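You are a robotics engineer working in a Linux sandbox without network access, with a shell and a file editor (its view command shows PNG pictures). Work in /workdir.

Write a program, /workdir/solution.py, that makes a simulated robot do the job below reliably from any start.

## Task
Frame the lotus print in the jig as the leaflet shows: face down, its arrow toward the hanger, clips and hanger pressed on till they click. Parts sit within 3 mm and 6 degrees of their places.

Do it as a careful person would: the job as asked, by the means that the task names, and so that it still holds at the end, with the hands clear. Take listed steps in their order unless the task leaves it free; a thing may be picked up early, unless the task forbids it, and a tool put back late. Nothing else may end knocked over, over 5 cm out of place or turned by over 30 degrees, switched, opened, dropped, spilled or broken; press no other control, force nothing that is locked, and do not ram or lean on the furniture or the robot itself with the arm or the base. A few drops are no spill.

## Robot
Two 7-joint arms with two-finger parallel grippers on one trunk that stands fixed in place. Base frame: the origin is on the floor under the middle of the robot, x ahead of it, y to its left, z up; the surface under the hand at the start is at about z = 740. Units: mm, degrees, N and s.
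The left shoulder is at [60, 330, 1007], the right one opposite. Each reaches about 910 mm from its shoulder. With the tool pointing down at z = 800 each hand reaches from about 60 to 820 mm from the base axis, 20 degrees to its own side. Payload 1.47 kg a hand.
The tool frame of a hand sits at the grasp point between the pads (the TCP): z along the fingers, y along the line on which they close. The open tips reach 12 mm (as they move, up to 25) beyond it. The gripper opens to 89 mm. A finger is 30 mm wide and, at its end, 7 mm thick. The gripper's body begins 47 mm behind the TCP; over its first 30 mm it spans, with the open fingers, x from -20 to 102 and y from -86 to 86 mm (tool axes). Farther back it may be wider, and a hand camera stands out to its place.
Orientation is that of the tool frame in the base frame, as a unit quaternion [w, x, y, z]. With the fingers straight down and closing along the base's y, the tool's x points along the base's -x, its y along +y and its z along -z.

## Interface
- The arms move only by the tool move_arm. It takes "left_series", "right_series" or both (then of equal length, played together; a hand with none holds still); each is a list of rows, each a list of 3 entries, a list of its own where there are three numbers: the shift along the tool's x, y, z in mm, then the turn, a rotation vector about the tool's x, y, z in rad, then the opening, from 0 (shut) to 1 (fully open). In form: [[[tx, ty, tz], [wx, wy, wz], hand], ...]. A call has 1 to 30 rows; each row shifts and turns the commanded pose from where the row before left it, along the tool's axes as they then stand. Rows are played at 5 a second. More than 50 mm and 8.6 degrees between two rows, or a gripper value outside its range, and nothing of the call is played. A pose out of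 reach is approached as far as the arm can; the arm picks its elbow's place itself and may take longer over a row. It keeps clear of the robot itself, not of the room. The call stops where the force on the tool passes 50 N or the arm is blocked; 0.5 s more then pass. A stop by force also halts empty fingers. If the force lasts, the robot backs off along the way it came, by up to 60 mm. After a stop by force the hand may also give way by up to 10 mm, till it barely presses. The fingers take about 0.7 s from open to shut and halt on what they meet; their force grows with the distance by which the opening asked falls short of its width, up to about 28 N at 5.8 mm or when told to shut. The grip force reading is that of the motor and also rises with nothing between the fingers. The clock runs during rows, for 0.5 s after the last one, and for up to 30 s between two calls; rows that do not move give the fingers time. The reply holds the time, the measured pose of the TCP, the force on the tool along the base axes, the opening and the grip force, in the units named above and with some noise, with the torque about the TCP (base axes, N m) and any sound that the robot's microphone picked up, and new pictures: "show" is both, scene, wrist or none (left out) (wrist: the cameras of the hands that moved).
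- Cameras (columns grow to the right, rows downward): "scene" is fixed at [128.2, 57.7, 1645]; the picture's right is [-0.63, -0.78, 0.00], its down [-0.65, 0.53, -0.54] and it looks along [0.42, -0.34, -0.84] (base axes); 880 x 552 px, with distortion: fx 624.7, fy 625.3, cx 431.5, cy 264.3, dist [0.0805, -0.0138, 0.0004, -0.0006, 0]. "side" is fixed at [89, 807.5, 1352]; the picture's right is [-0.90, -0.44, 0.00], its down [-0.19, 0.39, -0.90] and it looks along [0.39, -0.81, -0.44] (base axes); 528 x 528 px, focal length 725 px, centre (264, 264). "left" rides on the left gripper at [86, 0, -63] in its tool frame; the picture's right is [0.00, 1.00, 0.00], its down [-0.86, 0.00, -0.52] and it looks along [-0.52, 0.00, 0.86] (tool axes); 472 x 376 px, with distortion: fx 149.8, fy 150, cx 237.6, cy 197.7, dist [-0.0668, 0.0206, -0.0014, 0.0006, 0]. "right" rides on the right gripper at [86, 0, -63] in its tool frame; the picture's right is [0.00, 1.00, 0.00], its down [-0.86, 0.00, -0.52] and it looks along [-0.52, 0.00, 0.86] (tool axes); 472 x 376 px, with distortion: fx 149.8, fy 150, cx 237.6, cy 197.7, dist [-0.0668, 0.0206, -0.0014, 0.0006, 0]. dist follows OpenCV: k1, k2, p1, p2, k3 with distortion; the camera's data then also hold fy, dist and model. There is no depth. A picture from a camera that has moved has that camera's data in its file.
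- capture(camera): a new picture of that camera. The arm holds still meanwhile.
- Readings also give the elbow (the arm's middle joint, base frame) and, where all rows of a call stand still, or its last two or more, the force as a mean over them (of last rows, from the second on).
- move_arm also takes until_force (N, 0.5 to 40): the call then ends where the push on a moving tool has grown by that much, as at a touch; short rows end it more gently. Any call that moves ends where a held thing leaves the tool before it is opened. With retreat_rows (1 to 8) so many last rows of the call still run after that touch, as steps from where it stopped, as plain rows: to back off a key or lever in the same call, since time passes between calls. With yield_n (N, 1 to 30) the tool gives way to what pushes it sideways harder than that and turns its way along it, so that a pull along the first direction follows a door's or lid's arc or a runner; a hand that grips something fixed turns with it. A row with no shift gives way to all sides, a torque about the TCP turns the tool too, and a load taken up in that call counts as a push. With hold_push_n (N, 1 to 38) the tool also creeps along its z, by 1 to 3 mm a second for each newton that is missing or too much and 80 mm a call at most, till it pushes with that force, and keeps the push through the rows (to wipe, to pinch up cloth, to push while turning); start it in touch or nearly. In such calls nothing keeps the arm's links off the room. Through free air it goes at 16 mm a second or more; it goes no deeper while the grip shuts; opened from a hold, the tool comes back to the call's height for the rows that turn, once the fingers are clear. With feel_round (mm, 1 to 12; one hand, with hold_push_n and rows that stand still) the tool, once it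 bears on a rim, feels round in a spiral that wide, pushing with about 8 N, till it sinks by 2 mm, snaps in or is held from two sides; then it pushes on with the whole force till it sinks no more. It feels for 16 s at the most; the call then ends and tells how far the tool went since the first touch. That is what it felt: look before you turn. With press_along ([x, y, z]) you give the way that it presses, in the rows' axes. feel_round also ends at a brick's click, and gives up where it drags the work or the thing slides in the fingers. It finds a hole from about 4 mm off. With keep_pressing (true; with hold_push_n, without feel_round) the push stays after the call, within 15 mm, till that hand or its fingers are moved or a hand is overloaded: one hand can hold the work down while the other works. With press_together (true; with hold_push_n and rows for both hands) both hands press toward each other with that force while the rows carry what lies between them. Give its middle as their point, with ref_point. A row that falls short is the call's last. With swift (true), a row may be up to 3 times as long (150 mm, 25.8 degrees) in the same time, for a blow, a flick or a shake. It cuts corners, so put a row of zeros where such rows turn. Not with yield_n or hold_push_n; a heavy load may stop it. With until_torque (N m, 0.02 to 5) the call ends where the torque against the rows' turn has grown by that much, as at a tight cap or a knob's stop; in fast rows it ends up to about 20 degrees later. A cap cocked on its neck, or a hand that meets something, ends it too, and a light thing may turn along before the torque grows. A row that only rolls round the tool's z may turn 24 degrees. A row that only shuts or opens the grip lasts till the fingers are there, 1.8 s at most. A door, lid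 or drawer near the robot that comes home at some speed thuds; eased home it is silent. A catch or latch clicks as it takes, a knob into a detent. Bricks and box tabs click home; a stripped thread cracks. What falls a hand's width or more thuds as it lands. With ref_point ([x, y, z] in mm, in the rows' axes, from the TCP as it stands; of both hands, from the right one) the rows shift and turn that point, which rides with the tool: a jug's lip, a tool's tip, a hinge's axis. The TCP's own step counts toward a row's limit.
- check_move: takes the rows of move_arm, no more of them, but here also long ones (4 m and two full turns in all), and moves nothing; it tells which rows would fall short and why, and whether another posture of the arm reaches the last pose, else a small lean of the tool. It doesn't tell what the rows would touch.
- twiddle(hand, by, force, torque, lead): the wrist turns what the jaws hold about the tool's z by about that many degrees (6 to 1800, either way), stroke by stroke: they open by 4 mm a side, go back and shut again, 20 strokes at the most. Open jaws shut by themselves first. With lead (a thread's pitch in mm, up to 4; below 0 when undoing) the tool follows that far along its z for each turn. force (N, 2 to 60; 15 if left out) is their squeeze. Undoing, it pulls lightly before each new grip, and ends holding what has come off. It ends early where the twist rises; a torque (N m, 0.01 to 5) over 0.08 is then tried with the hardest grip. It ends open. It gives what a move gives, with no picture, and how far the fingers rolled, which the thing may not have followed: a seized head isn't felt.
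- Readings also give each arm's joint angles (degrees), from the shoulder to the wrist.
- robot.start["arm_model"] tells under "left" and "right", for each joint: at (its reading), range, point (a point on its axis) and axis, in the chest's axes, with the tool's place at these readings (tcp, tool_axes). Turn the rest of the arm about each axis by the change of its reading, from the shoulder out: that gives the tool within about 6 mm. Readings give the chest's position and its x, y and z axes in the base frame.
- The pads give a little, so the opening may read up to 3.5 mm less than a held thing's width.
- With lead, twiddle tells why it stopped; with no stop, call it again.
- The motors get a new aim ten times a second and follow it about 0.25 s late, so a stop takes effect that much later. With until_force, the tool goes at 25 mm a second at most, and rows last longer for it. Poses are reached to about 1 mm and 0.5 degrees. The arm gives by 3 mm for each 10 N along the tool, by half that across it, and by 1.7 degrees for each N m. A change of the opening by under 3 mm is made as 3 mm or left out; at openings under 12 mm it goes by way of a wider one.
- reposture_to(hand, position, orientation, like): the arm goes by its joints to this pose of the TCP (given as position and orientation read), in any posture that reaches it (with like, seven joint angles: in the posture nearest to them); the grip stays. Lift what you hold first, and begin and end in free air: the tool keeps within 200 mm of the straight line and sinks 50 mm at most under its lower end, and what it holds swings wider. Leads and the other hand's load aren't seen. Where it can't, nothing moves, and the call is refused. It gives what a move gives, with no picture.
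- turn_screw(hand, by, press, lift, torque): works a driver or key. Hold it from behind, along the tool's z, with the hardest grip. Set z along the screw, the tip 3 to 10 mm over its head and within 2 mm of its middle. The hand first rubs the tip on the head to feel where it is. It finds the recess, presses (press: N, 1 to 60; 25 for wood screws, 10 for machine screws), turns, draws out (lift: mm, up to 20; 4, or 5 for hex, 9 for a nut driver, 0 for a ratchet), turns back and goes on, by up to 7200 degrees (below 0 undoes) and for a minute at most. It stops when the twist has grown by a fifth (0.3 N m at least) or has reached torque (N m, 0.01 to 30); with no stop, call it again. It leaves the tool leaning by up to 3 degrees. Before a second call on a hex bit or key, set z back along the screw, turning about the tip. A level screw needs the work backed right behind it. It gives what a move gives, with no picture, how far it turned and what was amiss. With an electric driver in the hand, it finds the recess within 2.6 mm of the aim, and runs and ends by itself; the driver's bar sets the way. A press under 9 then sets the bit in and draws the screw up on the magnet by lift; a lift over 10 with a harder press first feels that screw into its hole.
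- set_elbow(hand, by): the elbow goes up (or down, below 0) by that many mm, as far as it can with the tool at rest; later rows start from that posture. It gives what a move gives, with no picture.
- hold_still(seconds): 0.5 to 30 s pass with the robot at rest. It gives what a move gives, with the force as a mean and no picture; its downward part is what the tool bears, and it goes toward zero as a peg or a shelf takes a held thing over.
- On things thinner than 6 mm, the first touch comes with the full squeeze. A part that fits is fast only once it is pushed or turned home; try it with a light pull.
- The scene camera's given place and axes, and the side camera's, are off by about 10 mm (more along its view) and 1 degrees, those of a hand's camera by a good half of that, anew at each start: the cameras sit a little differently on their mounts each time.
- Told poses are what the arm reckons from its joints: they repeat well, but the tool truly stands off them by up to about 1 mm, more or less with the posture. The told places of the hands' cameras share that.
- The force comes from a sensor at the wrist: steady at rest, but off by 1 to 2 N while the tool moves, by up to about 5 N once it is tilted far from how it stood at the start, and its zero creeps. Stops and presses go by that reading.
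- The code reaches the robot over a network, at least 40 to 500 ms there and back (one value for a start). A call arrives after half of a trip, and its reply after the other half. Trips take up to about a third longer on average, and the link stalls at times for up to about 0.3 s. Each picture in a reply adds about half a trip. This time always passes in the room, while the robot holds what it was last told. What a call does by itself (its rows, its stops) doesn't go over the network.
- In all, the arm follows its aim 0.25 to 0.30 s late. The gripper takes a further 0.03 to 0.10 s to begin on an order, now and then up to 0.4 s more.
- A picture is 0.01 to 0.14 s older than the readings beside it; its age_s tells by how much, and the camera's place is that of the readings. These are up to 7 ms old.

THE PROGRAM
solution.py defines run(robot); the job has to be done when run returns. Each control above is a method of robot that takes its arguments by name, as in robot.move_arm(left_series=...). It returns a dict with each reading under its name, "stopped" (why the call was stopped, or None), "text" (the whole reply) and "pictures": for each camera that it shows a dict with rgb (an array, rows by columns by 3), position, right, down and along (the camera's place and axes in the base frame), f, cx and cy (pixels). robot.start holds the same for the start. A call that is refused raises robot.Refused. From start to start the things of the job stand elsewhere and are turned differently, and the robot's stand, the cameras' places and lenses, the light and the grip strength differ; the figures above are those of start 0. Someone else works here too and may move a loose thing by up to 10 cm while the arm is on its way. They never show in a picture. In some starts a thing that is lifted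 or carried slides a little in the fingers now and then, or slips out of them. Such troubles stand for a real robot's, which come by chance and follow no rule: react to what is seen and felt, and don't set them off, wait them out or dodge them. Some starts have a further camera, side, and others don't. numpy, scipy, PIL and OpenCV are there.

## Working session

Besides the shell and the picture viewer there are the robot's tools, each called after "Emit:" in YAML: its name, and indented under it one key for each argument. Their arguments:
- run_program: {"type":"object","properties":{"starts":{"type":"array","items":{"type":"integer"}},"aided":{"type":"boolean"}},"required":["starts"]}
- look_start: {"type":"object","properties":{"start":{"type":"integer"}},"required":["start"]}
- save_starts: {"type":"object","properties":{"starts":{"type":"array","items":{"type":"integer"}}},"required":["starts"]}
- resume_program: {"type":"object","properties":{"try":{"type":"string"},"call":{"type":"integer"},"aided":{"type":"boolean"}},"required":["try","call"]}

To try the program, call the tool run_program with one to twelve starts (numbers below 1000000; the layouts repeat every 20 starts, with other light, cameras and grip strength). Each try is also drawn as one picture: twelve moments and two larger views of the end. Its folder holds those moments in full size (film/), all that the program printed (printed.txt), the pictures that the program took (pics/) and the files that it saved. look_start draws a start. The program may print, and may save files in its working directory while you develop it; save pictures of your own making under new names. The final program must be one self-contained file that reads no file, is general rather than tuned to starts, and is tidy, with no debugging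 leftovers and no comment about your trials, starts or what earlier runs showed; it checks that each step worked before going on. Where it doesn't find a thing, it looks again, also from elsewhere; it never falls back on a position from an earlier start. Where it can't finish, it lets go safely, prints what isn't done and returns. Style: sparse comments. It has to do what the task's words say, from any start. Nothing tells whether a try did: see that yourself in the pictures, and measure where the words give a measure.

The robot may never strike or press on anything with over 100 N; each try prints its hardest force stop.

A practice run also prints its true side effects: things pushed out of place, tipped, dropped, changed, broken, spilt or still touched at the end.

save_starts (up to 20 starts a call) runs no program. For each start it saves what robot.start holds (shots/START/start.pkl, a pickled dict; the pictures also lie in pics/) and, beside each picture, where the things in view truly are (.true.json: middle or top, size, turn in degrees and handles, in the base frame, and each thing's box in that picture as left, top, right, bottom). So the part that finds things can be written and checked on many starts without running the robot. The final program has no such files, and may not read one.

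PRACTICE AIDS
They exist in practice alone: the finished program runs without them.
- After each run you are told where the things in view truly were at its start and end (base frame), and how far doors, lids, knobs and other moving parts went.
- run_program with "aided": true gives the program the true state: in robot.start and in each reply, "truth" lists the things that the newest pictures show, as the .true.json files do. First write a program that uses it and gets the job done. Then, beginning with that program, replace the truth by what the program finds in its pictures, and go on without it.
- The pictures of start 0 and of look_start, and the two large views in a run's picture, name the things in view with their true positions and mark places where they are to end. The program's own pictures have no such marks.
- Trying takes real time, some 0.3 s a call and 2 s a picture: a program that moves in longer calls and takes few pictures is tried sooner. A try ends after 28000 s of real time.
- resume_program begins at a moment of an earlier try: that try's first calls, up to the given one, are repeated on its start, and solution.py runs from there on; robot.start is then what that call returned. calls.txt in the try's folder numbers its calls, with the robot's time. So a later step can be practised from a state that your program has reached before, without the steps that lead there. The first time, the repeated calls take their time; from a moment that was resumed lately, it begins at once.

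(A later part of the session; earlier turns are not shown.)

```bash
cd /workdir; cat src/p4*
```

```text
def ramp(value, low, high):
    return np.clip((value - low) / (high - low), 0, 1)


def top_view(views, colour_test, points, scene=(), unseen=0.0):
    return pooled([view.sample(colour_test(*chroma(view.image)), points, scene) for view in views], unseen)


def rough_mount(views):
    """Shift of the camera on its mount, from where the dark open fingers stand in the pictures."""
    lightest = np.log(np.max([view.rgb.max(2) for view in views], 0) + 10.0).astype(np.float32)
    view, T = views[0], inv(MOUNT)
    points, uv, normals = view.outline(view.pads, T, [(view.knuckles, T)], 6)
    across = np.arange(-20, 21, 1.6)
    shifts = np.array(list(itertools.product(across, across, np.arange(-32, 33, 1.6))))
    uv = view.pixels(apply(T, points) - shifts[:, None]).astype(np.float32)
    outer, inner = (cv2.remap(lightest, *(uv + s * normals.astype(np.float32)).transpose(2, 0, 1), cv2.INTER_LINEAR,
                              borderMode=cv2.BORDER_REPLICATE) for s in (2.5, -2.5))
    return shifts[np.minimum(outer - inner, 0.6).mean(1).argmax()]


def rough_jig(views):
    points = grid(shift(z=TABLE + JIG_FLOOR / 2), (220, 860), (-620, 140), 2.5)
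    a = pooled([view.sample(chroma(view.image)[0], points) for view in views], np.nan)
    layer = np.nan_to_num(ramp(-a, *-np.nanpercentile(a, (35, 5))), nan=0.3)
    outline = np.array(rect(-136.9, 136.9, -111.5, 111.5))
    best = match_outline(layer, points, outline, range(-30, 31, 3))[0][1]
    score, T = match_outline(layer, points, outline, yaw_of(best) + np.arange(-2, 2.1))[0]
    return T @ shift(z=JIG_FLOOR / 2) if score > 0.55 else None


def nearby(T, reach):
    """A pose, then others round it, as starts for a fit."""
    return [T] + [T @ shift(*(reach * np.array(d))) for d in ((1, 1), (-1, -1), (1, -1), (-1, 1), (2, 0), (-2, 0), (0, 2), (0, -2))]


def fit_camera_and_jig(views):
    """Finds the camera's mount, its colour gain and the jig together; returns the jig, or None."""
    lens, offset = views[0].lens, rough_mount([view for view in views if view.width > WIDE - 4])
    lens["told"][:3, 3] = np.mean([(inv(view.reading) @ view.told)[:3, 3] for view in views], 0)
    lens["mount"] = MOUNT @ shift(*offset)
    rough = rough_jig(views)

    def model(x, view):
        C = inv(nudge(MOUNT, x))
        T = C @ inv(view.tool) @ nudge(jig, x[6:])
        return [(JIG_BASE, T), (JIG_BLOCKS, T), (view.pads, C), (view.knuckles, C)]

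    for jig in nearby(rough, 2.5) if rough is not None else ():
        x = np.r_[offset, np.zeros(9)]
        for radii, spacing in ((6, 5, 4), 8), ((3, 2, 1.5, 1.2), 4):
            x, share, _ = fit(views, model, [8, 8, 12, 1, 1, 1, 5, 5, 3, 0.02, 0.02, 2], (), radii, spacing, x, passive=1)
        log('calibrate', x, share)  #dbg
        if min(share[0], share[2]) > 0.75:
            lens["mount"], jig = nudge(MOUNT, x), nudge(jig, x[6:])
            table = grid(jig @ shift(z=-JIG_FLOOR), (150, 185), (-110, 110), 4)
            colour = np.nanmedian([view.sample(view.rgb, table) for view in views], axis=(0, 1, 2))
            lens["gain"] = (np.array([130, 150, 153]) / colour).astype(np.float32)
            return jig
    return None


def fit_jig(views, jig, scene, radii):
    return fit_pose(views, [JIG_BASE, JIG_BLOCKS], jig, [4, 4, 0.01, 0.01, 0.01, 2], scene, radii=radii, spacing=4)


def is_bar(a, b, light):
    return ramp(a, 0.15, 0.3) * ramp(b, 0.1, 0.25)


def bar_outline(half):
    return np.array([(-half, 0), (half, 0), (half - 31, 31), (31 - half, 31)]) - (0, 15)


def fit_bar(views, body, T, scene=(), radii=(5, 3, 2, 1.5, 1.2)):
    return fit_pose(views, [body], T, [5, 5, 1, 1, 0.3, 3], scene, radii=radii, spacing=3)


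def find_bars(views, jig, halves):
    """The loose bars beside the jig, as (half length, pose), of those that are wanted."""
    points = grid(shift(*jig[:2, 3], jig[2, 3] - JIG_FLOOR + BOARD_HEIGHT + 10), (-290, 330), (40, 620), 2)
    layer = top_view(views, is_bar, points)
    layer[JIG_BASE.distance(jig @ shift(z=-6), points * (1, 1, 0) + Z * (jig[2, 3] - 12)) < 4] = 0
    found, halves = [], list(halves)
    for _ in range(len(halves) + 2):
        if not halves:
            break
        best = match_outline(layer, points, bar_outline(SHORT), range(-40, 41, 4))[0][1]
        band = (abs(apply(inv(best), points)[..., :2]) < (170, 26)).all(-1)
        tries = []
        for half in set(halves):
            guess = match_outline(layer * band, points, bar_outline(half), yaw_of(best) + np.arange(-3, 3.1))[0][1]
            for flip in 0, 180:
                T, share, _ = fit_bar(views, BARS[half], guess @ flat(0, 0, -10, flip) @ shift(y=-15), [(BARS[h], U) for h, U in found])
                tries.append((share, half, T))
        share, half, T = max(tries, key=lambda item: item[0] + 0.06 * (item[1] == LONG))
        layer[(abs(apply(inv(T), points)[..., :2] - (0, 16)) < (half + 8, 21)).all(-1)] = 0
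        log('bar', half, P(T), np.round([t[0] for t in tries], 2))  #dbg
        if share > 0.75:
            found.append((half, T))
            halves.remove(half)
    return found


def find_fallen_bar(views, bar, others, ground, scene):
    """Pose of a bar that may have come down anyhow near its last place, or None."""
    half = bar.body.corners[:, 0].max()
    points = grid(shift(*bar.middle[:2], TABLE + 26), (-240, 240), (-240, 240), 2)
    layer = top_view(views, is_bar, points)
    for other in others:
        layer[other.body.distance(other.T, points * (1, 1, 0) + Z * other.middle[2]) < 4] = 0.3
    foot, tries = grid(shift(), (12 - half, half - 11), (2, 31), 4).reshape(-1, 3), []
    for _, rough in match_outline(layer, points, bar_outline(half), range(0, 360, 4))[:3]:
        for flip in 0, 180:
            T = ground.resting(rough @ turn(Z * flip) @ shift(y=-15), foot)
            tries.append(fit_pose(views, [bar.body], T, [6, 6, 5, 8, 3, 3], scene, radii=(7, 5, 3, 2, 1.5, 1.2), spacing=3))
    T, share, _ = max(tries, key=lambda item: item[1])
    log('fallen bar', P(T), np.round([t[1] for t in tries], 2))  #dbg
    return T if share > 0.6 else None


def pin_contrast(views, T):
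    """How much the middle of a short bar stands out from its grain."""
    points = grid(T @ shift(0, PIN_INSET, BAR_HEIGHT + 3.5), (-14, 14.5), (-2.5, 3), 1)
    contrast = []
    for view in views:
        patch = view.sample(view.image, points)
        contrast.append(np.linalg.norm(patch - np.median(patch, 0), axis=2)[11:18].max())
    return np.nansum(contrast) / max(np.isfinite(contrast).sum(), 1)


def find_pin(view, foot, scene):
    """Where a brass pin stands near a point on a bar, or None."""
    points = grid(shift(*foot + 2.2 * Z), (-8, 8.1), (-8, 8.1), 0.25)
    patch = view.sample(view.image, points, scene)
    if np.isnan(patch).mean() > 0.5:
        return None
    yellow = np.nan_to_num(patch / np.nanmedian(patch, (0, 1)) @ (0.5, 0.5, -1)).astype(np.float32)
    layer = (cv2.GaussianBlur(yellow, (0, 0), 6) - cv2.GaussianBlur(yellow, (0, 0), 14))[8:-8, 8:-8]
    points = points[8:-8, 8:-8] - 2.2 * Z
    near = np.linalg.norm(points - points[np.unravel_index(layer.argmax(), layer.shape)], axis=-1) < 3
    log('pin', layer.max())  #dbg
    return np.average(points[near], 0, np.maximum(layer - 0.8 * layer.max(), 0)[near]) if layer.max() > 0.08 else None


def find_pocket(view, T, scene):
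    """Pose of a key's pocket that is about at T, or None."""
    fits = [fit_pose([view], [POCKET], start, [1.5, 1.5, 0.05, 0.01, 0.01, 0.5], scene, radii=(2.5, 2, 1.5, 1.2), spacing=1.5) for start in nearby(T, 1.2)]
    T, share, tried = max(fits, key=lambda item: item[1])
    log('pocket', share, tried)  #dbg
    return T if share > 0.55 and tried > 15 else None


def likeliest_spot(centre, dabs, bottom):
    """Where a hole near a centre is most likely hit, given earlier dabs (x, y, height); under bottom they were hits."""
    spots = grid(shift(), (-6, 6), (-4, 4), 0.1)[..., :2]
    belief = sum(weight * np.exp(-0.5 * (((spots - centre) / spread) ** 2).sum(-1)) for weight, spread in ((17, (0.6, 0.5)), (1, (1.8, 1.1))))
    for x, y, z in dabs:
        off = np.linalg.norm(spots - (x, y), axis=-1)
        hit, near = 0.9 * ramp(-off, -0.7, -0.3), ramp(-off, -1.1, -0.7)
        dipped = ramp(np.percentile(np.array(dabs)[:, 2], 70) - z, 0.2, 0.45)
        belief *= hit + 0.002 if z < bottom else (1 - hit) * (dipped * (0.25 + near) + (1 - dipped) * (1 - 0.5 * near))
    return spots[np.unravel_index(cv2.GaussianBlur(belief, (0, 0), 3.5).argmax(), belief.shape)]


def sheet_pose(rack, name, slid=0.0):
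    return rack @ shift(SHEET_X + slid, SLOTS[name])


def fit_rack(views, rack, sheets, scene=(), radii=(7, 5, 3, 2, 1.5, 1.2)):
    """Refits the rack; sheets tells how far each sheet in it has been slid along its rails."""
    opaque = [name for name in sheets if name != "pane"]

    def model(x, view):
        T = view.seen(nudge(rack, x))
        return [(PLATE, T)] + [(SHEETS[name], sheet_pose(T, name, sheets[name] + slid) @ turn(X * lean))
                               for name, (slid, lean) in zip(opaque, x[6:].reshape(-1, 2))]

    x, share, tried = fit(views, model, [6, 6, 0.01, 0.01, 0.01, 3] + [0.5, 1.5] * len(opaque), scene, radii, 4)
    return nudge(rack, x), share @ tried / max(tried.sum(), 1), tried.sum()


def room_behind(views, rack, name, scene):
    """How far a sheet can slide back over table that is seen to be bare."""
    points = grid(rack @ shift(0, SLOTS[name], -PLATE_HEIGHT), (176, 262), (-10, 11), 2)
    bare = top_view(views, lambda a, b, light: ramp(-a, 0.04, 0.1), points, scene).mean(1) > 0.5
    return min(173 + 2 * np.r_[bare, False].argmin() - SHEET_X - SHEET_HALF, 88)


def find_rack(views, jig, sheets):
    points = grid(shift(*jig[:2, 3], jig[2, 3] - JIG_FLOOR + PLATE_HEIGHT), (-330, 360), (-600, -40), 3)
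    layers = [view.sample(ramp(chroma(view.image)[0], -0.09, -0.03), points) for view in views]
    layer = np.nan_to_num(np.fmin.reduce(layers), nan=0.3)
    layer[JIG_BASE.distance(jig, points) < 2] = 0
    outline = np.array(rect(-159, 159, -124, 124))
    best = match_outline(layer, points, outline, range(-30, 31, 3), 15)[0][1]
    for start in nearby(best, 6):
        rack, share, _ = fit_rack(views, start, sheets)
        log('rack', P(start), P(rack), share)  #dbg
        if share > 0.6:
            return rack
    return None


SHEET_LOOKS = {"pane": ((128, 148, 156), 0.48), "mount": ((200, 200, 170), 1), "print": ((210, 218, 218), 1), "backing": ((172, 146, 102), 1)}


def sheet_evidence(views, name, poses, reach, scene):
    """For each pose of a sheet, how well the colours on the two sides of its edges, a reach from them, tell of it."""
    rim = np.array([apply(E, [(x, 0, side * reach) for side in (-1, 1)]) for E, half in SHEET_EDGES for x in np.arange(9 - half, half - 8, 10)])
    inside = grid(turn(X * 90), (-60, 61), (33, 94), 30)
    rim, inside = (points.reshape(-1, 3) @ np.swapaxes(poses[:, :3, :3], 1, 2) + poses[:, None, :3, 3] for points in (rim, inside))
    colour, cover = SHEET_LOOKS[name]

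    def differ(first, second):
        ratios = np.log((first + 6) / (second + 6))
        return np.sqrt((np.diff(ratios) ** 2).sum(-1) + (0.2 * ratios.mean(-1)) ** 2)

    total = 0
    for view in views:
        seen = view.sample(cv2.GaussianBlur(view.image, (0, 0), 0.7), rim, scene)
        inner, outer = seen[:, ::2], seen[:, 1::2]
        gain = np.minimum(differ(inner, outer), 0.2) - differ(inner, cover * np.array(colour) + (1 - cover) * outer)
        total += np.nan_to_num(np.clip(gain / 0.08, -0.5, 1)).mean(1)
        if name == "pane":
            # The jig's floor looks less green through the pane.
            total -= np.nan_to_num(view.sample(ramp(-chroma(view.image)[0], 0.2, 0.24), inside)).mean(1)
    return total / len(views)


def find_sheet(views, name, starts, scene):
    """The likeliest pose of a sheet near one of many poses, and the evidence for it."""
    random, poses = np.random.default_rng(0), np.array(starts)
    poses = poses[np.argsort(-sheet_evidence(views, name, poses, 7, scene))[:50]]
    for reach in 7, 6, 5, 4, 4, 3, 3:
        steps = random.normal(0, reach, (40, 6)) * (0.45, 0.3, 0.45, 0.3, 0.25, 0.2) * (np.arange(40) > 0)[:, None]
        tries = poses[:, None] @ np.array([nudge(SHEET_MIDDLE, step) @ inv(SHEET_MIDDLE) for step in steps])
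        scores = sheet_evidence(views, name, tries.reshape(-1, 4, 4), reach, scene).reshape(len(poses), -1)
        poses = tries[np.arange(len(poses)), scores.argmax(1)]
    fits = [fit_pose(views, [SHEETS[name]], T, [2, 2, 2, 1.5, 1.5, 1.5], scene, radii=(2, 1.5, 1.2), spacing=4)[0] for T in poses[np.argsort(-scores.max(1))[:5]]]
    scores = sheet_evidence(views, name, np.array(fits), 3, scene)
    log('sheet fits', name, scores, [P(T @ inv(lying(name))) for T in fits[:3]])  #dbg
    return fits[scores.argmax()], scores.max()


def shows_arrow(views, T, scene=()):
    """Whether the print, at pose T, shows its arrow where that belongs."""
    points = grid(T @ inv(lying("print")) @ shift(z=THICK["print"]), (22, 60), (-4, 1), 2)
    behind = [view for view in views if apply(inv(T), view.camera[:3, 3])[1] < -25]
    return bool(behind) and top_view(behind, lambda a, b, light: ramp(a, 0.4, 0.6) * ramp(b, -0.25, -0.15), points, scene).mean() > 0.5


def is_clip(a, b, light):
    darker = cv2.morphologyEx(light, cv2.MORPH_BLACKHAT, np.ones((31, 31)))
    return ramp(darker, 0.12, 0.4) * ramp(-light, -4.75, -4.35) * ramp(a, -0.15, -0.1) * ramp(-a - b, -0.5, -0.25)


LOOKS = {"key": lambda a, b, light: ramp(a - 0.6 * np.maximum(b, 0), 0.15, 0.45), "clip": is_clip,
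         "hanger": lambda a, b, light: ramp(b - 0.6 * a, 0.3, 0.6) * ramp(b - 1.8 * a, -0.05, 0.1)}


def part_middle(kind):
    return np.array([{"key": 0.0, "clip": 5.0, "hanger": 8.0}[kind], 0.0, 0.0])


def spot_parts(views, kind, points, scene):
    """Places on the ground points where the views agree on this kind's colour, as (strength, point), best first."""
    layers = []
    for view in views:
        weight = np.linalg.norm(points - view.camera[:3, 3], axis=-1) ** -1.5 * 200 ** 1.5
        layers.append((view.sample(LOOKS[kind](*chroma(view.image)), points, scene), weight))
    total = sum(np.nan_to_num(layer) * weight for layer, weight in layers)
    layer = (total / (0.15 + sum(np.isfinite(layer) * weight for layer, weight in layers))).astype(np.float32)
    step = np.linalg.norm(points[1, 0, :2] - points[0, 0, :2])
    layer = cv2.GaussianBlur(layer, (0, 0), 3 / step) - 0.6 * cv2.GaussianBlur(layer, (0, 0), 12 / step)
    found = []
    while len(found) < 8 and layer.max() > 0.15:
        at = np.unravel_index(layer.argmax(), layer.shape)
        found.append((float(layer[at]), points[at]))
        layer[np.linalg.norm((points - points[at])[..., :2], axis=-1) < (13 if kind == "key" else 19)] = 0
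    return found


def attitudes(kind):
    """The ways in which a small part may lie, as (rotation, how unusual that is)."""
    if kind == "key":
        level = [(0, 0), (90, 0), (0, 90)]
        tipped = [(30, 0), (60, 0)] + [(roll, 25) for roll in range(0, 180, 30)] + [(roll, 55) for roll in range(0, 180, 45)]
    else:
        level = [(0, 0), (180, 0), (90, 0), (-90, 0)]
        tipped = [(0, 22), (0, -22), (180, 35), (180, -25), (0, -75), (0, 75)]
        tipped += [(side * roll, pitch) for side in (1, -1) for roll, pitch in ((90, 28), (90, -28), (45, 0), (135, 0))]
    return [(turn(Z * yaw) @ turn(Y * pitch) @ turn(X * roll), odd)
            for odd, ways in ((0, level), (1, tipped)) for roll, pitch in ways
            for yaw in range(0, 180 if kind == "key" and not odd else 360, 20 if odd else 12)]


class Patch:
    """The piece of a picture round a point, as evidence per pixel for a small part of one kind."""

    def __init__(self, view, kind, point, scene):
        self.view, self.body = view, PARTS[kind]
        distance = np.linalg.norm(point - view.camera[:3, 3])
        self.size = int(np.ptp(view.project(point + 26 * np.r_[np.eye(3), -np.eye(3)]), axis=0).max()) + 1
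        self.slack = self.size // 4
        self.corner = view.project(point).round() - self.size // 2
        uv = self.corner + np.stack(np.meshgrid(*[np.arange(-self.slack, self.size + self.slack)] * 2), -1)
        a, b, light = chroma(view.image)
        feature = {"key": a, "clip": -light, "hanger": b}[kind]
        slope = np.array(np.gradient(feature))
        slope /= np.sqrt((slope ** 2).sum(0) + 0.05 ** 2)
        layer = 2 * LOOKS[kind](a, b, light) - 1 - 3 * (np.gradient(slope[0], axis=0) + np.gradient(slope[1], axis=1))
        layer = cv2.remap(np.where(view.blind(2), 0, layer).astype(np.float32), *uv.astype(np.float32).transpose(2, 0, 1), cv2.INTER_NEAREST)
        rays = view.rays(uv[::2, ::2])
        hidden = np.min([body.depth(view.seen(T), rays) for body, T in scene] + [np.full(len(rays), np.inf)], 0) < distance - 10
        hidden = cv2.resize(hidden.reshape(len(uv[::2]), -1).astype(np.uint8), layer.shape, interpolation=cv2.INTER_NEAREST)
        self.layer = layer * (cv2.dilate(hidden, np.ones((3, 3))) == 0)
        self.to_camera = inv(view.camera)

    def silhouette(self, T):
        mask = np.zeros((3 * self.size,) * 2, np.uint8)
        uv = (((self.view.pixels(apply(self.to_camera @ T, self.body.corners)) - self.corner) * 3 + 1) * 8).astype(np.int32)
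        for corners in np.split(uv, np.cumsum([len(V) for V in self.body.prisms])[:-1]):
            cv2.fillConvexPoly(mask, cv2.convexHull(corners), 255, shift=3)
        return cv2.resize(mask, (self.size,) * 2, interpolation=cv2.INTER_AREA).astype(np.float32) / 255

    def evidence(self, T):
        """Evidence for pose T, and the most that its size allows."""
        mask = self.silhouette(T)
        return np.array([(mask * self.layer[self.slack:-self.slack, self.slack:-self.slack]).sum(), mask.sum()])


def find_part(views, kind, point, scene, ground):
    """Pose of a small part near a point, and how sure that is (about 1 and up for a real one)."""
    views = [view for view in views if view.shows(point, scene)]
    views = sorted(views, key=lambda view: np.linalg.norm(view.camera[:3, 3] - point))[:4]
    patches = [Patch(view, kind, point, scene) for view in views]
    if not patches:
        return None, 0.0
    across = np.arange(-11, 11.1)
    shifts = np.array(list(itertools.product(across, across, (-4.5, -1.5, 1.5, 4.5)))).reshape(len(across), -1, 3)
    moved = [(view.project(point + shifts) - view.project(point) + patch.slack).astype(np.float32) for view, patch in zip(views, patches)]
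    tries = []
    for R, odd in attitudes(kind):
        T = shift(*point) @ R @ shift(*-part_middle(kind))
        score = sum(cv2.remap(cv2.matchTemplate(patch.layer, patch.silhouette(T), cv2.TM_CCORR), uv[..., 0], uv[..., 1], cv2.INTER_LINEAR)
                    for patch, uv in zip(patches, moved))
        tries.append((score.max() * (1 - 0.01 * odd), odd, shift(*shifts.reshape(-1, 3)[score.argmax()]) @ T))
    tries.sort(key=lambda item: -item[0])
    results = []
    for _, odd, T in [item for item in tries if item[1]][:5] + [item for item in tries if not item[1]][:4]:
        for spread in (10, 10), (0.01, 8 if kind != "key" and abs(T[2, 2]) < 0.5 else 0.01):
            U = fit_lying(views, kind, T, scene, spread)
            evidence, area = np.array([patch.evidence(U) for patch in patches]).T
            points = apply(U, WIRES[kind])
            gap = min((points[:, 2] - ground.height(points, 1)).min(), 8)
            usual = not odd and spread[0] < 1
            results.append((evidence.sum() * (1 + 0.03 * usual - 0.03 * np.clip(gap - 1.5, 0, 6)), evidence / (area + 1), U))
            if odd:
                break
    _, sure, T = max(results, key=lambda item: item[0])
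    middle = T[:3, 3]
    gap = apply(T, WIRES[kind])[:, 2].min() - ground.height(middle)
    sight = middle - np.mean([view.camera[:3, 3] for view in views], 0)
    T = shift(*-sight / sight[2] * (gap if abs(gap) < 3.7 else 1)) @ T
    log('part', kind, P(T), sure, gap)  #dbg
    return T, float(np.sort(sure)[len(sure) // 3])


def fit_lying(views, kind, T, scene, spread):
    """Edge fit of a small part that turns freely about the vertical, and by the spreads about its level axes."""
    level = flat(*T[:3, 3], yaw_of(T))

    def place(x):
        return nudge(level, x) @ inv(level) @ T

    x, _, _ = fit(views, lambda x, view: [(PARTS[kind], view.seen(place(x)))], [3, 3, 3, *spread, 12], scene, (3, 2, 1.5), 2)
    return place(x)
```

```bash
cd /workdir; cat src/p6*
```

```text
# Seats in the jig's axes.
BAR_SEATS = {"right bar": ("long bar", flat(0, -SHORT, 0)), "left bar": ("long bar", flat(0, SHORT, 0, 180)),
             "near bar": ("plain short bar", flat(-LONG, 0, 0, -90)), "far bar": ("pinned short bar", flat(LONG, 0, 0, 90))}
CORNERS = {"near right": (-1, -1), "near left": (-1, 1), "far right": (1, -1), "far left": (1, 1)}
PART_SEATS = {f"{name} key": ("key", flat(x * (LONG - 14), y * (SHORT - 14), BAR_HEIGHT - 6, -45 * x * y)) for name, (x, y) in CORNERS.items()}
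PART_SEATS |= {f"{name} clip": ("clip", flat(x * 45, y * (SHORT - PIN_INSET), BAR_HEIGHT + 7, -90 * y)) for name, (x, y) in CORNERS.items()}
PART_SEATS["hanger"] = "hanger", flat(LONG - PIN_INSET, 0, BAR_HEIGHT + 7)
LAYERS = ("pane", "mount", "print", "backing")
LIP, REBATE_X, REBATE_Y = 4.0, LONG - BAR_WIDTH, SHORT - BAR_WIDTH
FORWARD, LEAN = 135.0, 35.0
BOARD = Body([box(-155, 155, -140, 140, -BOARD_HEIGHT, 0)])
LEAFLET = Body([box(190 + 10 * k, 600, -420, 420, -12, 17.3 * k + 5) for k in range(17)])
WALL = Body([box(-600, 600, -700, -335, -8, 900)])
SHEET_ROOM = Body([box(-SHEET_HALF - 1.5, SHEET_HALF + 1.5, -6, 6, 0, SHEET_HEIGHT + 1)])


class Bench:
    """What is known of the things on the table, and the looks that keep it up to date."""

    def __init__(self, robot):
        self.arm = Arm(robot)
        self.jig = self.rack = self.board = None
        self.standing, self.room, self.loose, self.seated = dict.fromkeys(SLOTS, 0.0), {}, [], {}
        self.offsets, self.doubts = {True: [(0, 0)] * 2, False: [(-0.5, 0)] * 2}, []

    def fixtures(self):
        scene = [(JIG_BASE, self.jig), (JIG_BLOCKS, self.jig)]
        return scene + ([] if self.rack is None else [(PLATE, self.rack), (RAILS, self.rack)])

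    def things(self, without=None):
        for thing, seat in self.seated.values():
            thing.T = self.jig @ seat
        if self.arm.held:
            self.arm.held.T = self.arm.pose @ self.arm.held.in_hand
        things = self.loose + [thing for thing, _ in self.seated.values()]
        return [(thing.body, thing.T) for thing in things if thing is not without]

    def opaque_sheets(self):
        return [(SHEETS[name], sheet_pose(self.rack, name, slid)) for name, slid in self.standing.items() if name != "pane" and self.rack is not None]

    def scene(self, without=None):
        """All that can hide a thing."""
        return self.fixtures() + self.opaque_sheets() + self.things(without)

    def bars(self, without=None):
        return [thing for thing in self.loose + [thing for thing, _ in self.seated.values()] if "bar" in thing.kind and thing is not without]

    def ground(self, without=None):
        """All that a loose thing may lie on."""
        scene = self.fixtures() + [(thing.body, self.jig @ seat) for thing, seat in self.seated.values() if thing.kind not in PARTS]
        scene += [(bar.body, bar.T) for bar in self.bars(without) if bar in self.loose]
        return Relief(scene + ([] if self.board is None else [(BOARD, self.board)]), self.jig[2, 3] - JIG_FLOOR)

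    def relief(self, without=None, sheets=True):
        """All that the hand must keep clear of."""
        if self.jig is None:
            return Relief([(LEAFLET, shift(450, -260, TABLE + JIG_FLOOR))], TABLE + 160)
        scene = self.fixtures() + self.things(without if self.arm.held is None else self.arm.held)
        scene += [(PIN, thing.T @ shift(x, PIN_INSET, BAR_HEIGHT)) for thing in self.loose + [thing for thing, _ in self.seated.values()]
                  if thing is not without and thing is not self.arm.held for x in PINS.get(thing.kind, ())]
        if self.rack is None:
            scene += [(Body([box(-200, 200, -600, -160, 0, 130)]), self.jig), (LEAFLET, shift(*self.jig[:3, 3]))]
        else:
            scene += [(SHEET_ROOM, sheet_pose(self.rack, name, slid)) for name, slid in self.standing.items() if sheets]
            scene += [(WALL, shift(*self.rack[:3, 3])), (LEAFLET, shift(min(self.jig[0, 3], self.rack[0, 3]), self.rack[1, 3] + 270, self.jig[2, 3]))]
        if self.board is not None:
            scene.append((BOARD, self.board))
        return Relief(scene, self.jig[2, 3] - JIG_FLOOR + (30 if self.board is None else 0))

    def see(self, target, yaw, height, back=40, pitch=5, width=WIDE):
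        """Takes a picture of a target from about there, or from as near to that as the arm goes easily."""
        relief, options = self.relief(), []
        for swing, nearer in itertools.product((0, 20, -20, 45, -45), (0, 40, -40, 80, 120)):
            T = viewpoint(target + nearer * unit((SHOULDER - target) * (1, 1, 0)), yaw + swing, height, back, pitch)
            lift = max(12 - relief.hand_gap(T, width, 8, self.arm.load()), 0)
            T = shift(z=lift) @ T
            options.append((abs(swing) + abs(nearer) + lift + 200 * max(strain(T) - 0.5, 0), T))
        return self.arm.travel(min(options, key=lambda item: item[0])[1], relief, None if self.arm.held else width, look=True)

    def feel_height(self, point, yaw=180, above=14):
        """Lowers the shut fingers on a point of the jig; gives how far above it they touch."""
        arm, T = self.arm, self.jig @ hand(np.asarray(point) + Z * tip_reach(0), yaw)
        arm.travel(shift(z=above) @ T, self.relief(), 0, 2)
        arm.zero = arm.force
        arm.touch(shift(z=-4) @ T)
        return arm.pose[2, 3] - T[2, 3]

    def calibrate(self):
        """Finds the jig, and on it how the camera sits on the hand."""
        for y in -260, -100, -420, -260:
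            self.jig = None
            self.jig = rough_jig([self.see(np.array([490, y, TABLE]), 180, 400, 20, 15)])
            if self.jig is None:
                continue
            stations = (180, 230, 40, 15, WIDE), (120, 220, 50, 10, 40), (65, 170, 50, -5, WIDE), (215, 140, 60, 0, 16), (270, 160, 40, 0, WIDE)
            self.jig = fit_camera_and_jig([self.see(self.jig[:3, 3], *station) for station in stations])
            if self.jig is not None:
                height = self.feel_height((0, 0, 0))
                log('floor', P(self.jig), height)  #dbg
                self.arm.rise(40)
                if abs(height) < 3:
                    self.jig = shift(z=height) @ self.jig
                    return
        raise Trouble("the jig is not to be found")

    def sight_jig(self, view):
        """Refits the jig in a picture; tells whether it is still about where it was."""
        for radii in (2, 1.5, 1.2), (5, 3, 2, 1.5, 1.2):
            jig, share, tried = fit_jig([view], self.jig, self.fixtures()[2:] + self.opaque_sheets() + self.things(), radii)
            log('jig', (inv(self.jig) @ jig)[:3, 3], share, tried)  #dbg
            if share > (0.8 if radii[0] == 2 else 0.55) and tried > 40:
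                self.jig = jig
                return True
        return False

    def find_jig(self):
        for yaw in 180, 230, 130:
            view = self.see(self.jig[:3, 3], yaw, 300, 50, 10)
            if self.sight_jig(view):
                return
            before, rough = self.jig, rough_jig([view])
            for self.jig in nearby(flat(*rough[:2, 3], before[2, 3], yaw_of(rough)), 4) if rough is not None else ():
                if self.sight_jig(view):
                    return
            self.jig = before
        raise Trouble("the jig is not to be found")

    def find_rack(self):
        for y, yaw in (-280, 180), (-200, 220), (-340, 150):
            views = [self.see(self.jig[:3, 3] + (dx, y, 0), yaw + swing, 360, 60, 10) for dx, swing in ((0, 0), (-90, 40))]
            rack = find_rack(views, self.jig, self.standing)
            if rack is not None:
                self.rack = rack
                return
        raise Trouble("the rack is not to be found")

    def sight_rack(self, views):
        """Refits the rack in some pictures; if it has been moved, finds it anew and gives up the step."""
        rack, share, tried = fit_rack(views, self.rack, self.standing, self.fixtures()[:2] + self.things(), (4, 3, 2, 1.5, 1.2))
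        log('rack', (inv(self.rack) @ rack)[:3, 3], share, tried)  #dbg
        if share < 0.4 and tried > 40:
            self.find_rack()
            raise Trouble("the rack has been moved")
        self.rack = rack

    def find_bars(self):
        kinds = [kind for name, (kind, _) in BAR_SEATS.items() if name not in self.seated]
        halves = [LONG if kind == "long bar" else SHORT for kind in kinds]
        for dy, swing in (0, 0), (-90, -50), (50, 30):
            views = [self.see(self.jig[:3, 3] + (dx, y + dy, 0), yaw + swing, height, back, 10)
                     for dx, y, yaw, height, back in ((0, 290, 200, 330, 70), (-20, 260, 270, 280, 40))]
            found = find_bars(views, self.jig, halves)
            if len(found) == len(halves):
                break
        else:
            raise Trouble("a bar is not to be found")
        found.sort(key=lambda item: (-item[0], pin_contrast(views, item[1])))
        self.loose = [thing for thing in self.loose if thing.kind in PARTS] + [Thing(kind, BARS[half], T) for kind, (half, T) in zip(kinds, found)]
        if self.board is None:
            middles = [bar.middle for bar in self.loose if bar.kind not in PARTS]
            self.board = flat(*np.median(middles, 0)[:2], self.jig[2, 3] - JIG_FLOOR + BOARD_HEIGHT, np.median([wrap(yaw_of(T), 180) for _, T in found]))
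        for bar in self.bars():
            if bar in self.loose and abs(bar.T[2, 3] - self.board[2, 3]) < 3:
                bar.T = flat(*bar.T[:2, 3], self.board[2, 3], yaw_of(bar.T))

    def find_fallen_bar(self, bar):
        """Looks for a bar round the place where it was last."""
        for swing in 0, 50, -50:
            views = [self.see(bar.middle * (1, 1, 0) + Z * self.jig[2, 3], yaw + swing, height, 60, 10) for yaw, height in ((170, 300), (260, 240))]
            self.sight_jig(views[0])
            T = find_fallen_bar(views, bar, self.bars(bar), self.ground(bar), self.scene(bar))
            if T is not None:
                bar.T = T
                return
        self.find_bars()

    def find_sheet(self, sheet):
        """Looks for a sheet round the place where it was last: lying, leaning or back in its slot."""
        name, level = sheet.kind, self.rack[2, 3]
        self.standing.pop(name, None)
        self.loose = [thing for thing in self.loose if thing is not sheet] + [sheet]
        yaw, ground, foot = bearing(sheet.T[:, 0]), self.ground(), grid(shift(), (-88, 89), (-63, 64), 6).reshape(-1, 3)
        for swing, spread, least in (0, 1, 0.5), (35, 1.5, 0.4), (-35, 2.2, 0.25):
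            views = [self.see(np.r_[sheet.middle[:2], level] + y * Y, 180 + swing + y / 4, 270, 50, 10) for y in (-120, -10, 100)]
            self.sight_jig(views[2])
            places = grid(shift(*sheet.middle[:2]), (-30 * spread, 31 * spread), (-120 * spread, 71 * spread), 10).reshape(-1, 3)
            starts = [ground.resting(flat(*place, yaw + 7 * spread * k), foot) @ lying(name) for place in places for k in range(-3, 4)]
            starts += [flat(*place + level * Z, yaw_of(self.rack)) @ turn(X * lean) for place in places for lean in range(-40, 41, 8)]
            T, evidence = find_sheet(views, name, starts, self.opaque_sheets())
            if evidence > least:
                break
        else:
            raise Lost(sheet, "is not to be found")
        turned = [T @ flip for flip in SHEET_FLIPS if name == "print" and shows_arrow(views, T @ flip)]
        sheet.T = turned[0] if turned else T @ SHEET_FLIPS[int(name == "print" and T[2, 1] < 0 and tilt_of(T) > 45)]
        slid = inv(sheet_pose(self.rack, name)) @ T
        log('sheet found', name, P(inv(self.jig) @ sheet.T @ inv(lying(name))), P(slid), len(turned))  #dbg
        if tilt_of(slid) < 9 and abs(slid[1:3, 3]).max() < 6:
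            self.loose.remove(sheet)
            self.standing[name] = slid[0, 3]

    def find_parts(self):
        """Looks for the loose small parts round the rack."""
        yaw = yaw_of(self.rack)
        if self.standing:
            stations = [(SHEET_X, y, 180, 235, 20, 10) for y in (140, 60, 0, -60, -150)]
        else:
            stations = [(SHEET_X, y, 180, 200, 30, 5) for y in (130, 0, -140)]
        stations += [(-100, -130, 130, 200, 50, 5), (-120, 0, 200, 200, 20, 5), (-110, 120, 270, 200, 50, 5)]
        views = [self.see(apply(self.rack, (x, y, 0)), yaw + swing, *rest) for x, y, swing, *rest in stations]
        self.loose = [thing for thing in self.loose if thing.kind not in PARTS or apply(inv(self.rack), thing.middle)[1] > 200]
        self.sight_rack(views)
        self.room = self.room or {name: room_behind(views, self.rack, name, self.scene()) for name in self.standing}
        for kind in COUNTS:
            self.collect(views, kind, grid(self.rack, (-235, 200), (-250, 200), 2))

    def look_round(self, place, kind):
        """Looks for a small part that has gone astray near a place."""
        place = np.r_[place[:2], self.jig[2, 3]]
        views = [self.see(place, yaw, height, 50, 5) for yaw, height in ((130, 210), (230, 210), (290, 260))]
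        self.collect(views, kind, grid(shift(*place), (-160, 160), (-160, 160), 2))

    def collect(self, views, kind, points):
        """Adds to the loose things the likeliest parts of a kind that the views show, as many as are missing."""
        known = self.loose + [thing for thing, _ in self.seated.values()]
        wanted = COUNTS[kind] - sum(thing.kind == kind for thing in known)
        scene, ground, found = self.scene(), self.ground(), []
        points[..., 2] = ground.height(points) + 6
        for strength, point in spot_parts(views, kind, points, self.opaque_sheets()):
            if sum(score > 0.6 for score, _ in found) >= wanted or strength < 0.3:
                break
            if any(thing.kind in PARTS and thing.body.distance(thing.T, point) < 8 for thing in known + [part for _, part in found]):
                continue
            T, sure = find_part(views, kind, point, scene, ground)
            if sure > 0.5:
                found.append((strength * sure, Thing(kind, PARTS[kind], T)))
        self.loose += [part for _, part in sorted(found, key=lambda item: -item[0])[:wanted]]

    def inspect(self, part):
        """Measures a small part from close by, from two sides."""
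        relief, point, options = self.relief(), part.middle, []
        hiding = self.opaque_sheets() + self.fixtures()
        for yaw, pitch, back in itertools.product(range(0, 360, 20), (0, 15), (45, 15)):
            T = viewpoint(point, yaw, 115, back, pitch)
            lift = max(10 - relief.hand_gap(T, WIDE), 0)
            T = shift(z=lift) @ T
            eye = apply(T, MOUNT[:3, 3])
            if strain(T) < 0.8 and in_sight(eye, point + [(0, 0, 3), (9, 0, 3), (-9, 0, 3), (0, 9, 3), (0, -9, 3)], hiding):
                options.append((lift + 0.2 * pitch + 0.3 * (45 - back) + 20 * strain(T), unit(point - eye), T))
        if not options:
            raise Trouble(f"the {part.kind} is out of sight")
        now = wrist_turn(self.arm.pose)
        first = min(options, key=lambda item: item[0] + 0.08 * abs(wrist_turn(item[2]) - now))
        second = min(options, key=lambda item: item[0] + 150 * abs(np.linalg.norm(item[1] - first[1]) - 0.5)
                     + 0.08 * abs(wrist_turn(item[2]) - wrist_turn(first[2])))
        views = [self.arm.travel(T, relief, WIDE, look=True) for _, _, T in (first, second)]
        ground = self.ground()
        points = grid(shift(*point), (-30, 31), (-30, 31), 1.5)
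        points[..., 2] = ground.height(points) + 6
        spots = [spot for strength, spot in spot_parts(views, part.kind, points, self.opaque_sheets()) if strength > 0.3]
        for spot in [point] + sorted(spots, key=lambda spot: apart(spot, point))[:2]:
            T, sure = find_part(views, part.kind, spot, self.scene(part), ground)
            if sure > 0.6:
                part.T = T @ turn(X * 180) if part.kind == "key" and T[2, 2] < 0 else T
                return views
        raise Lost(part)
```

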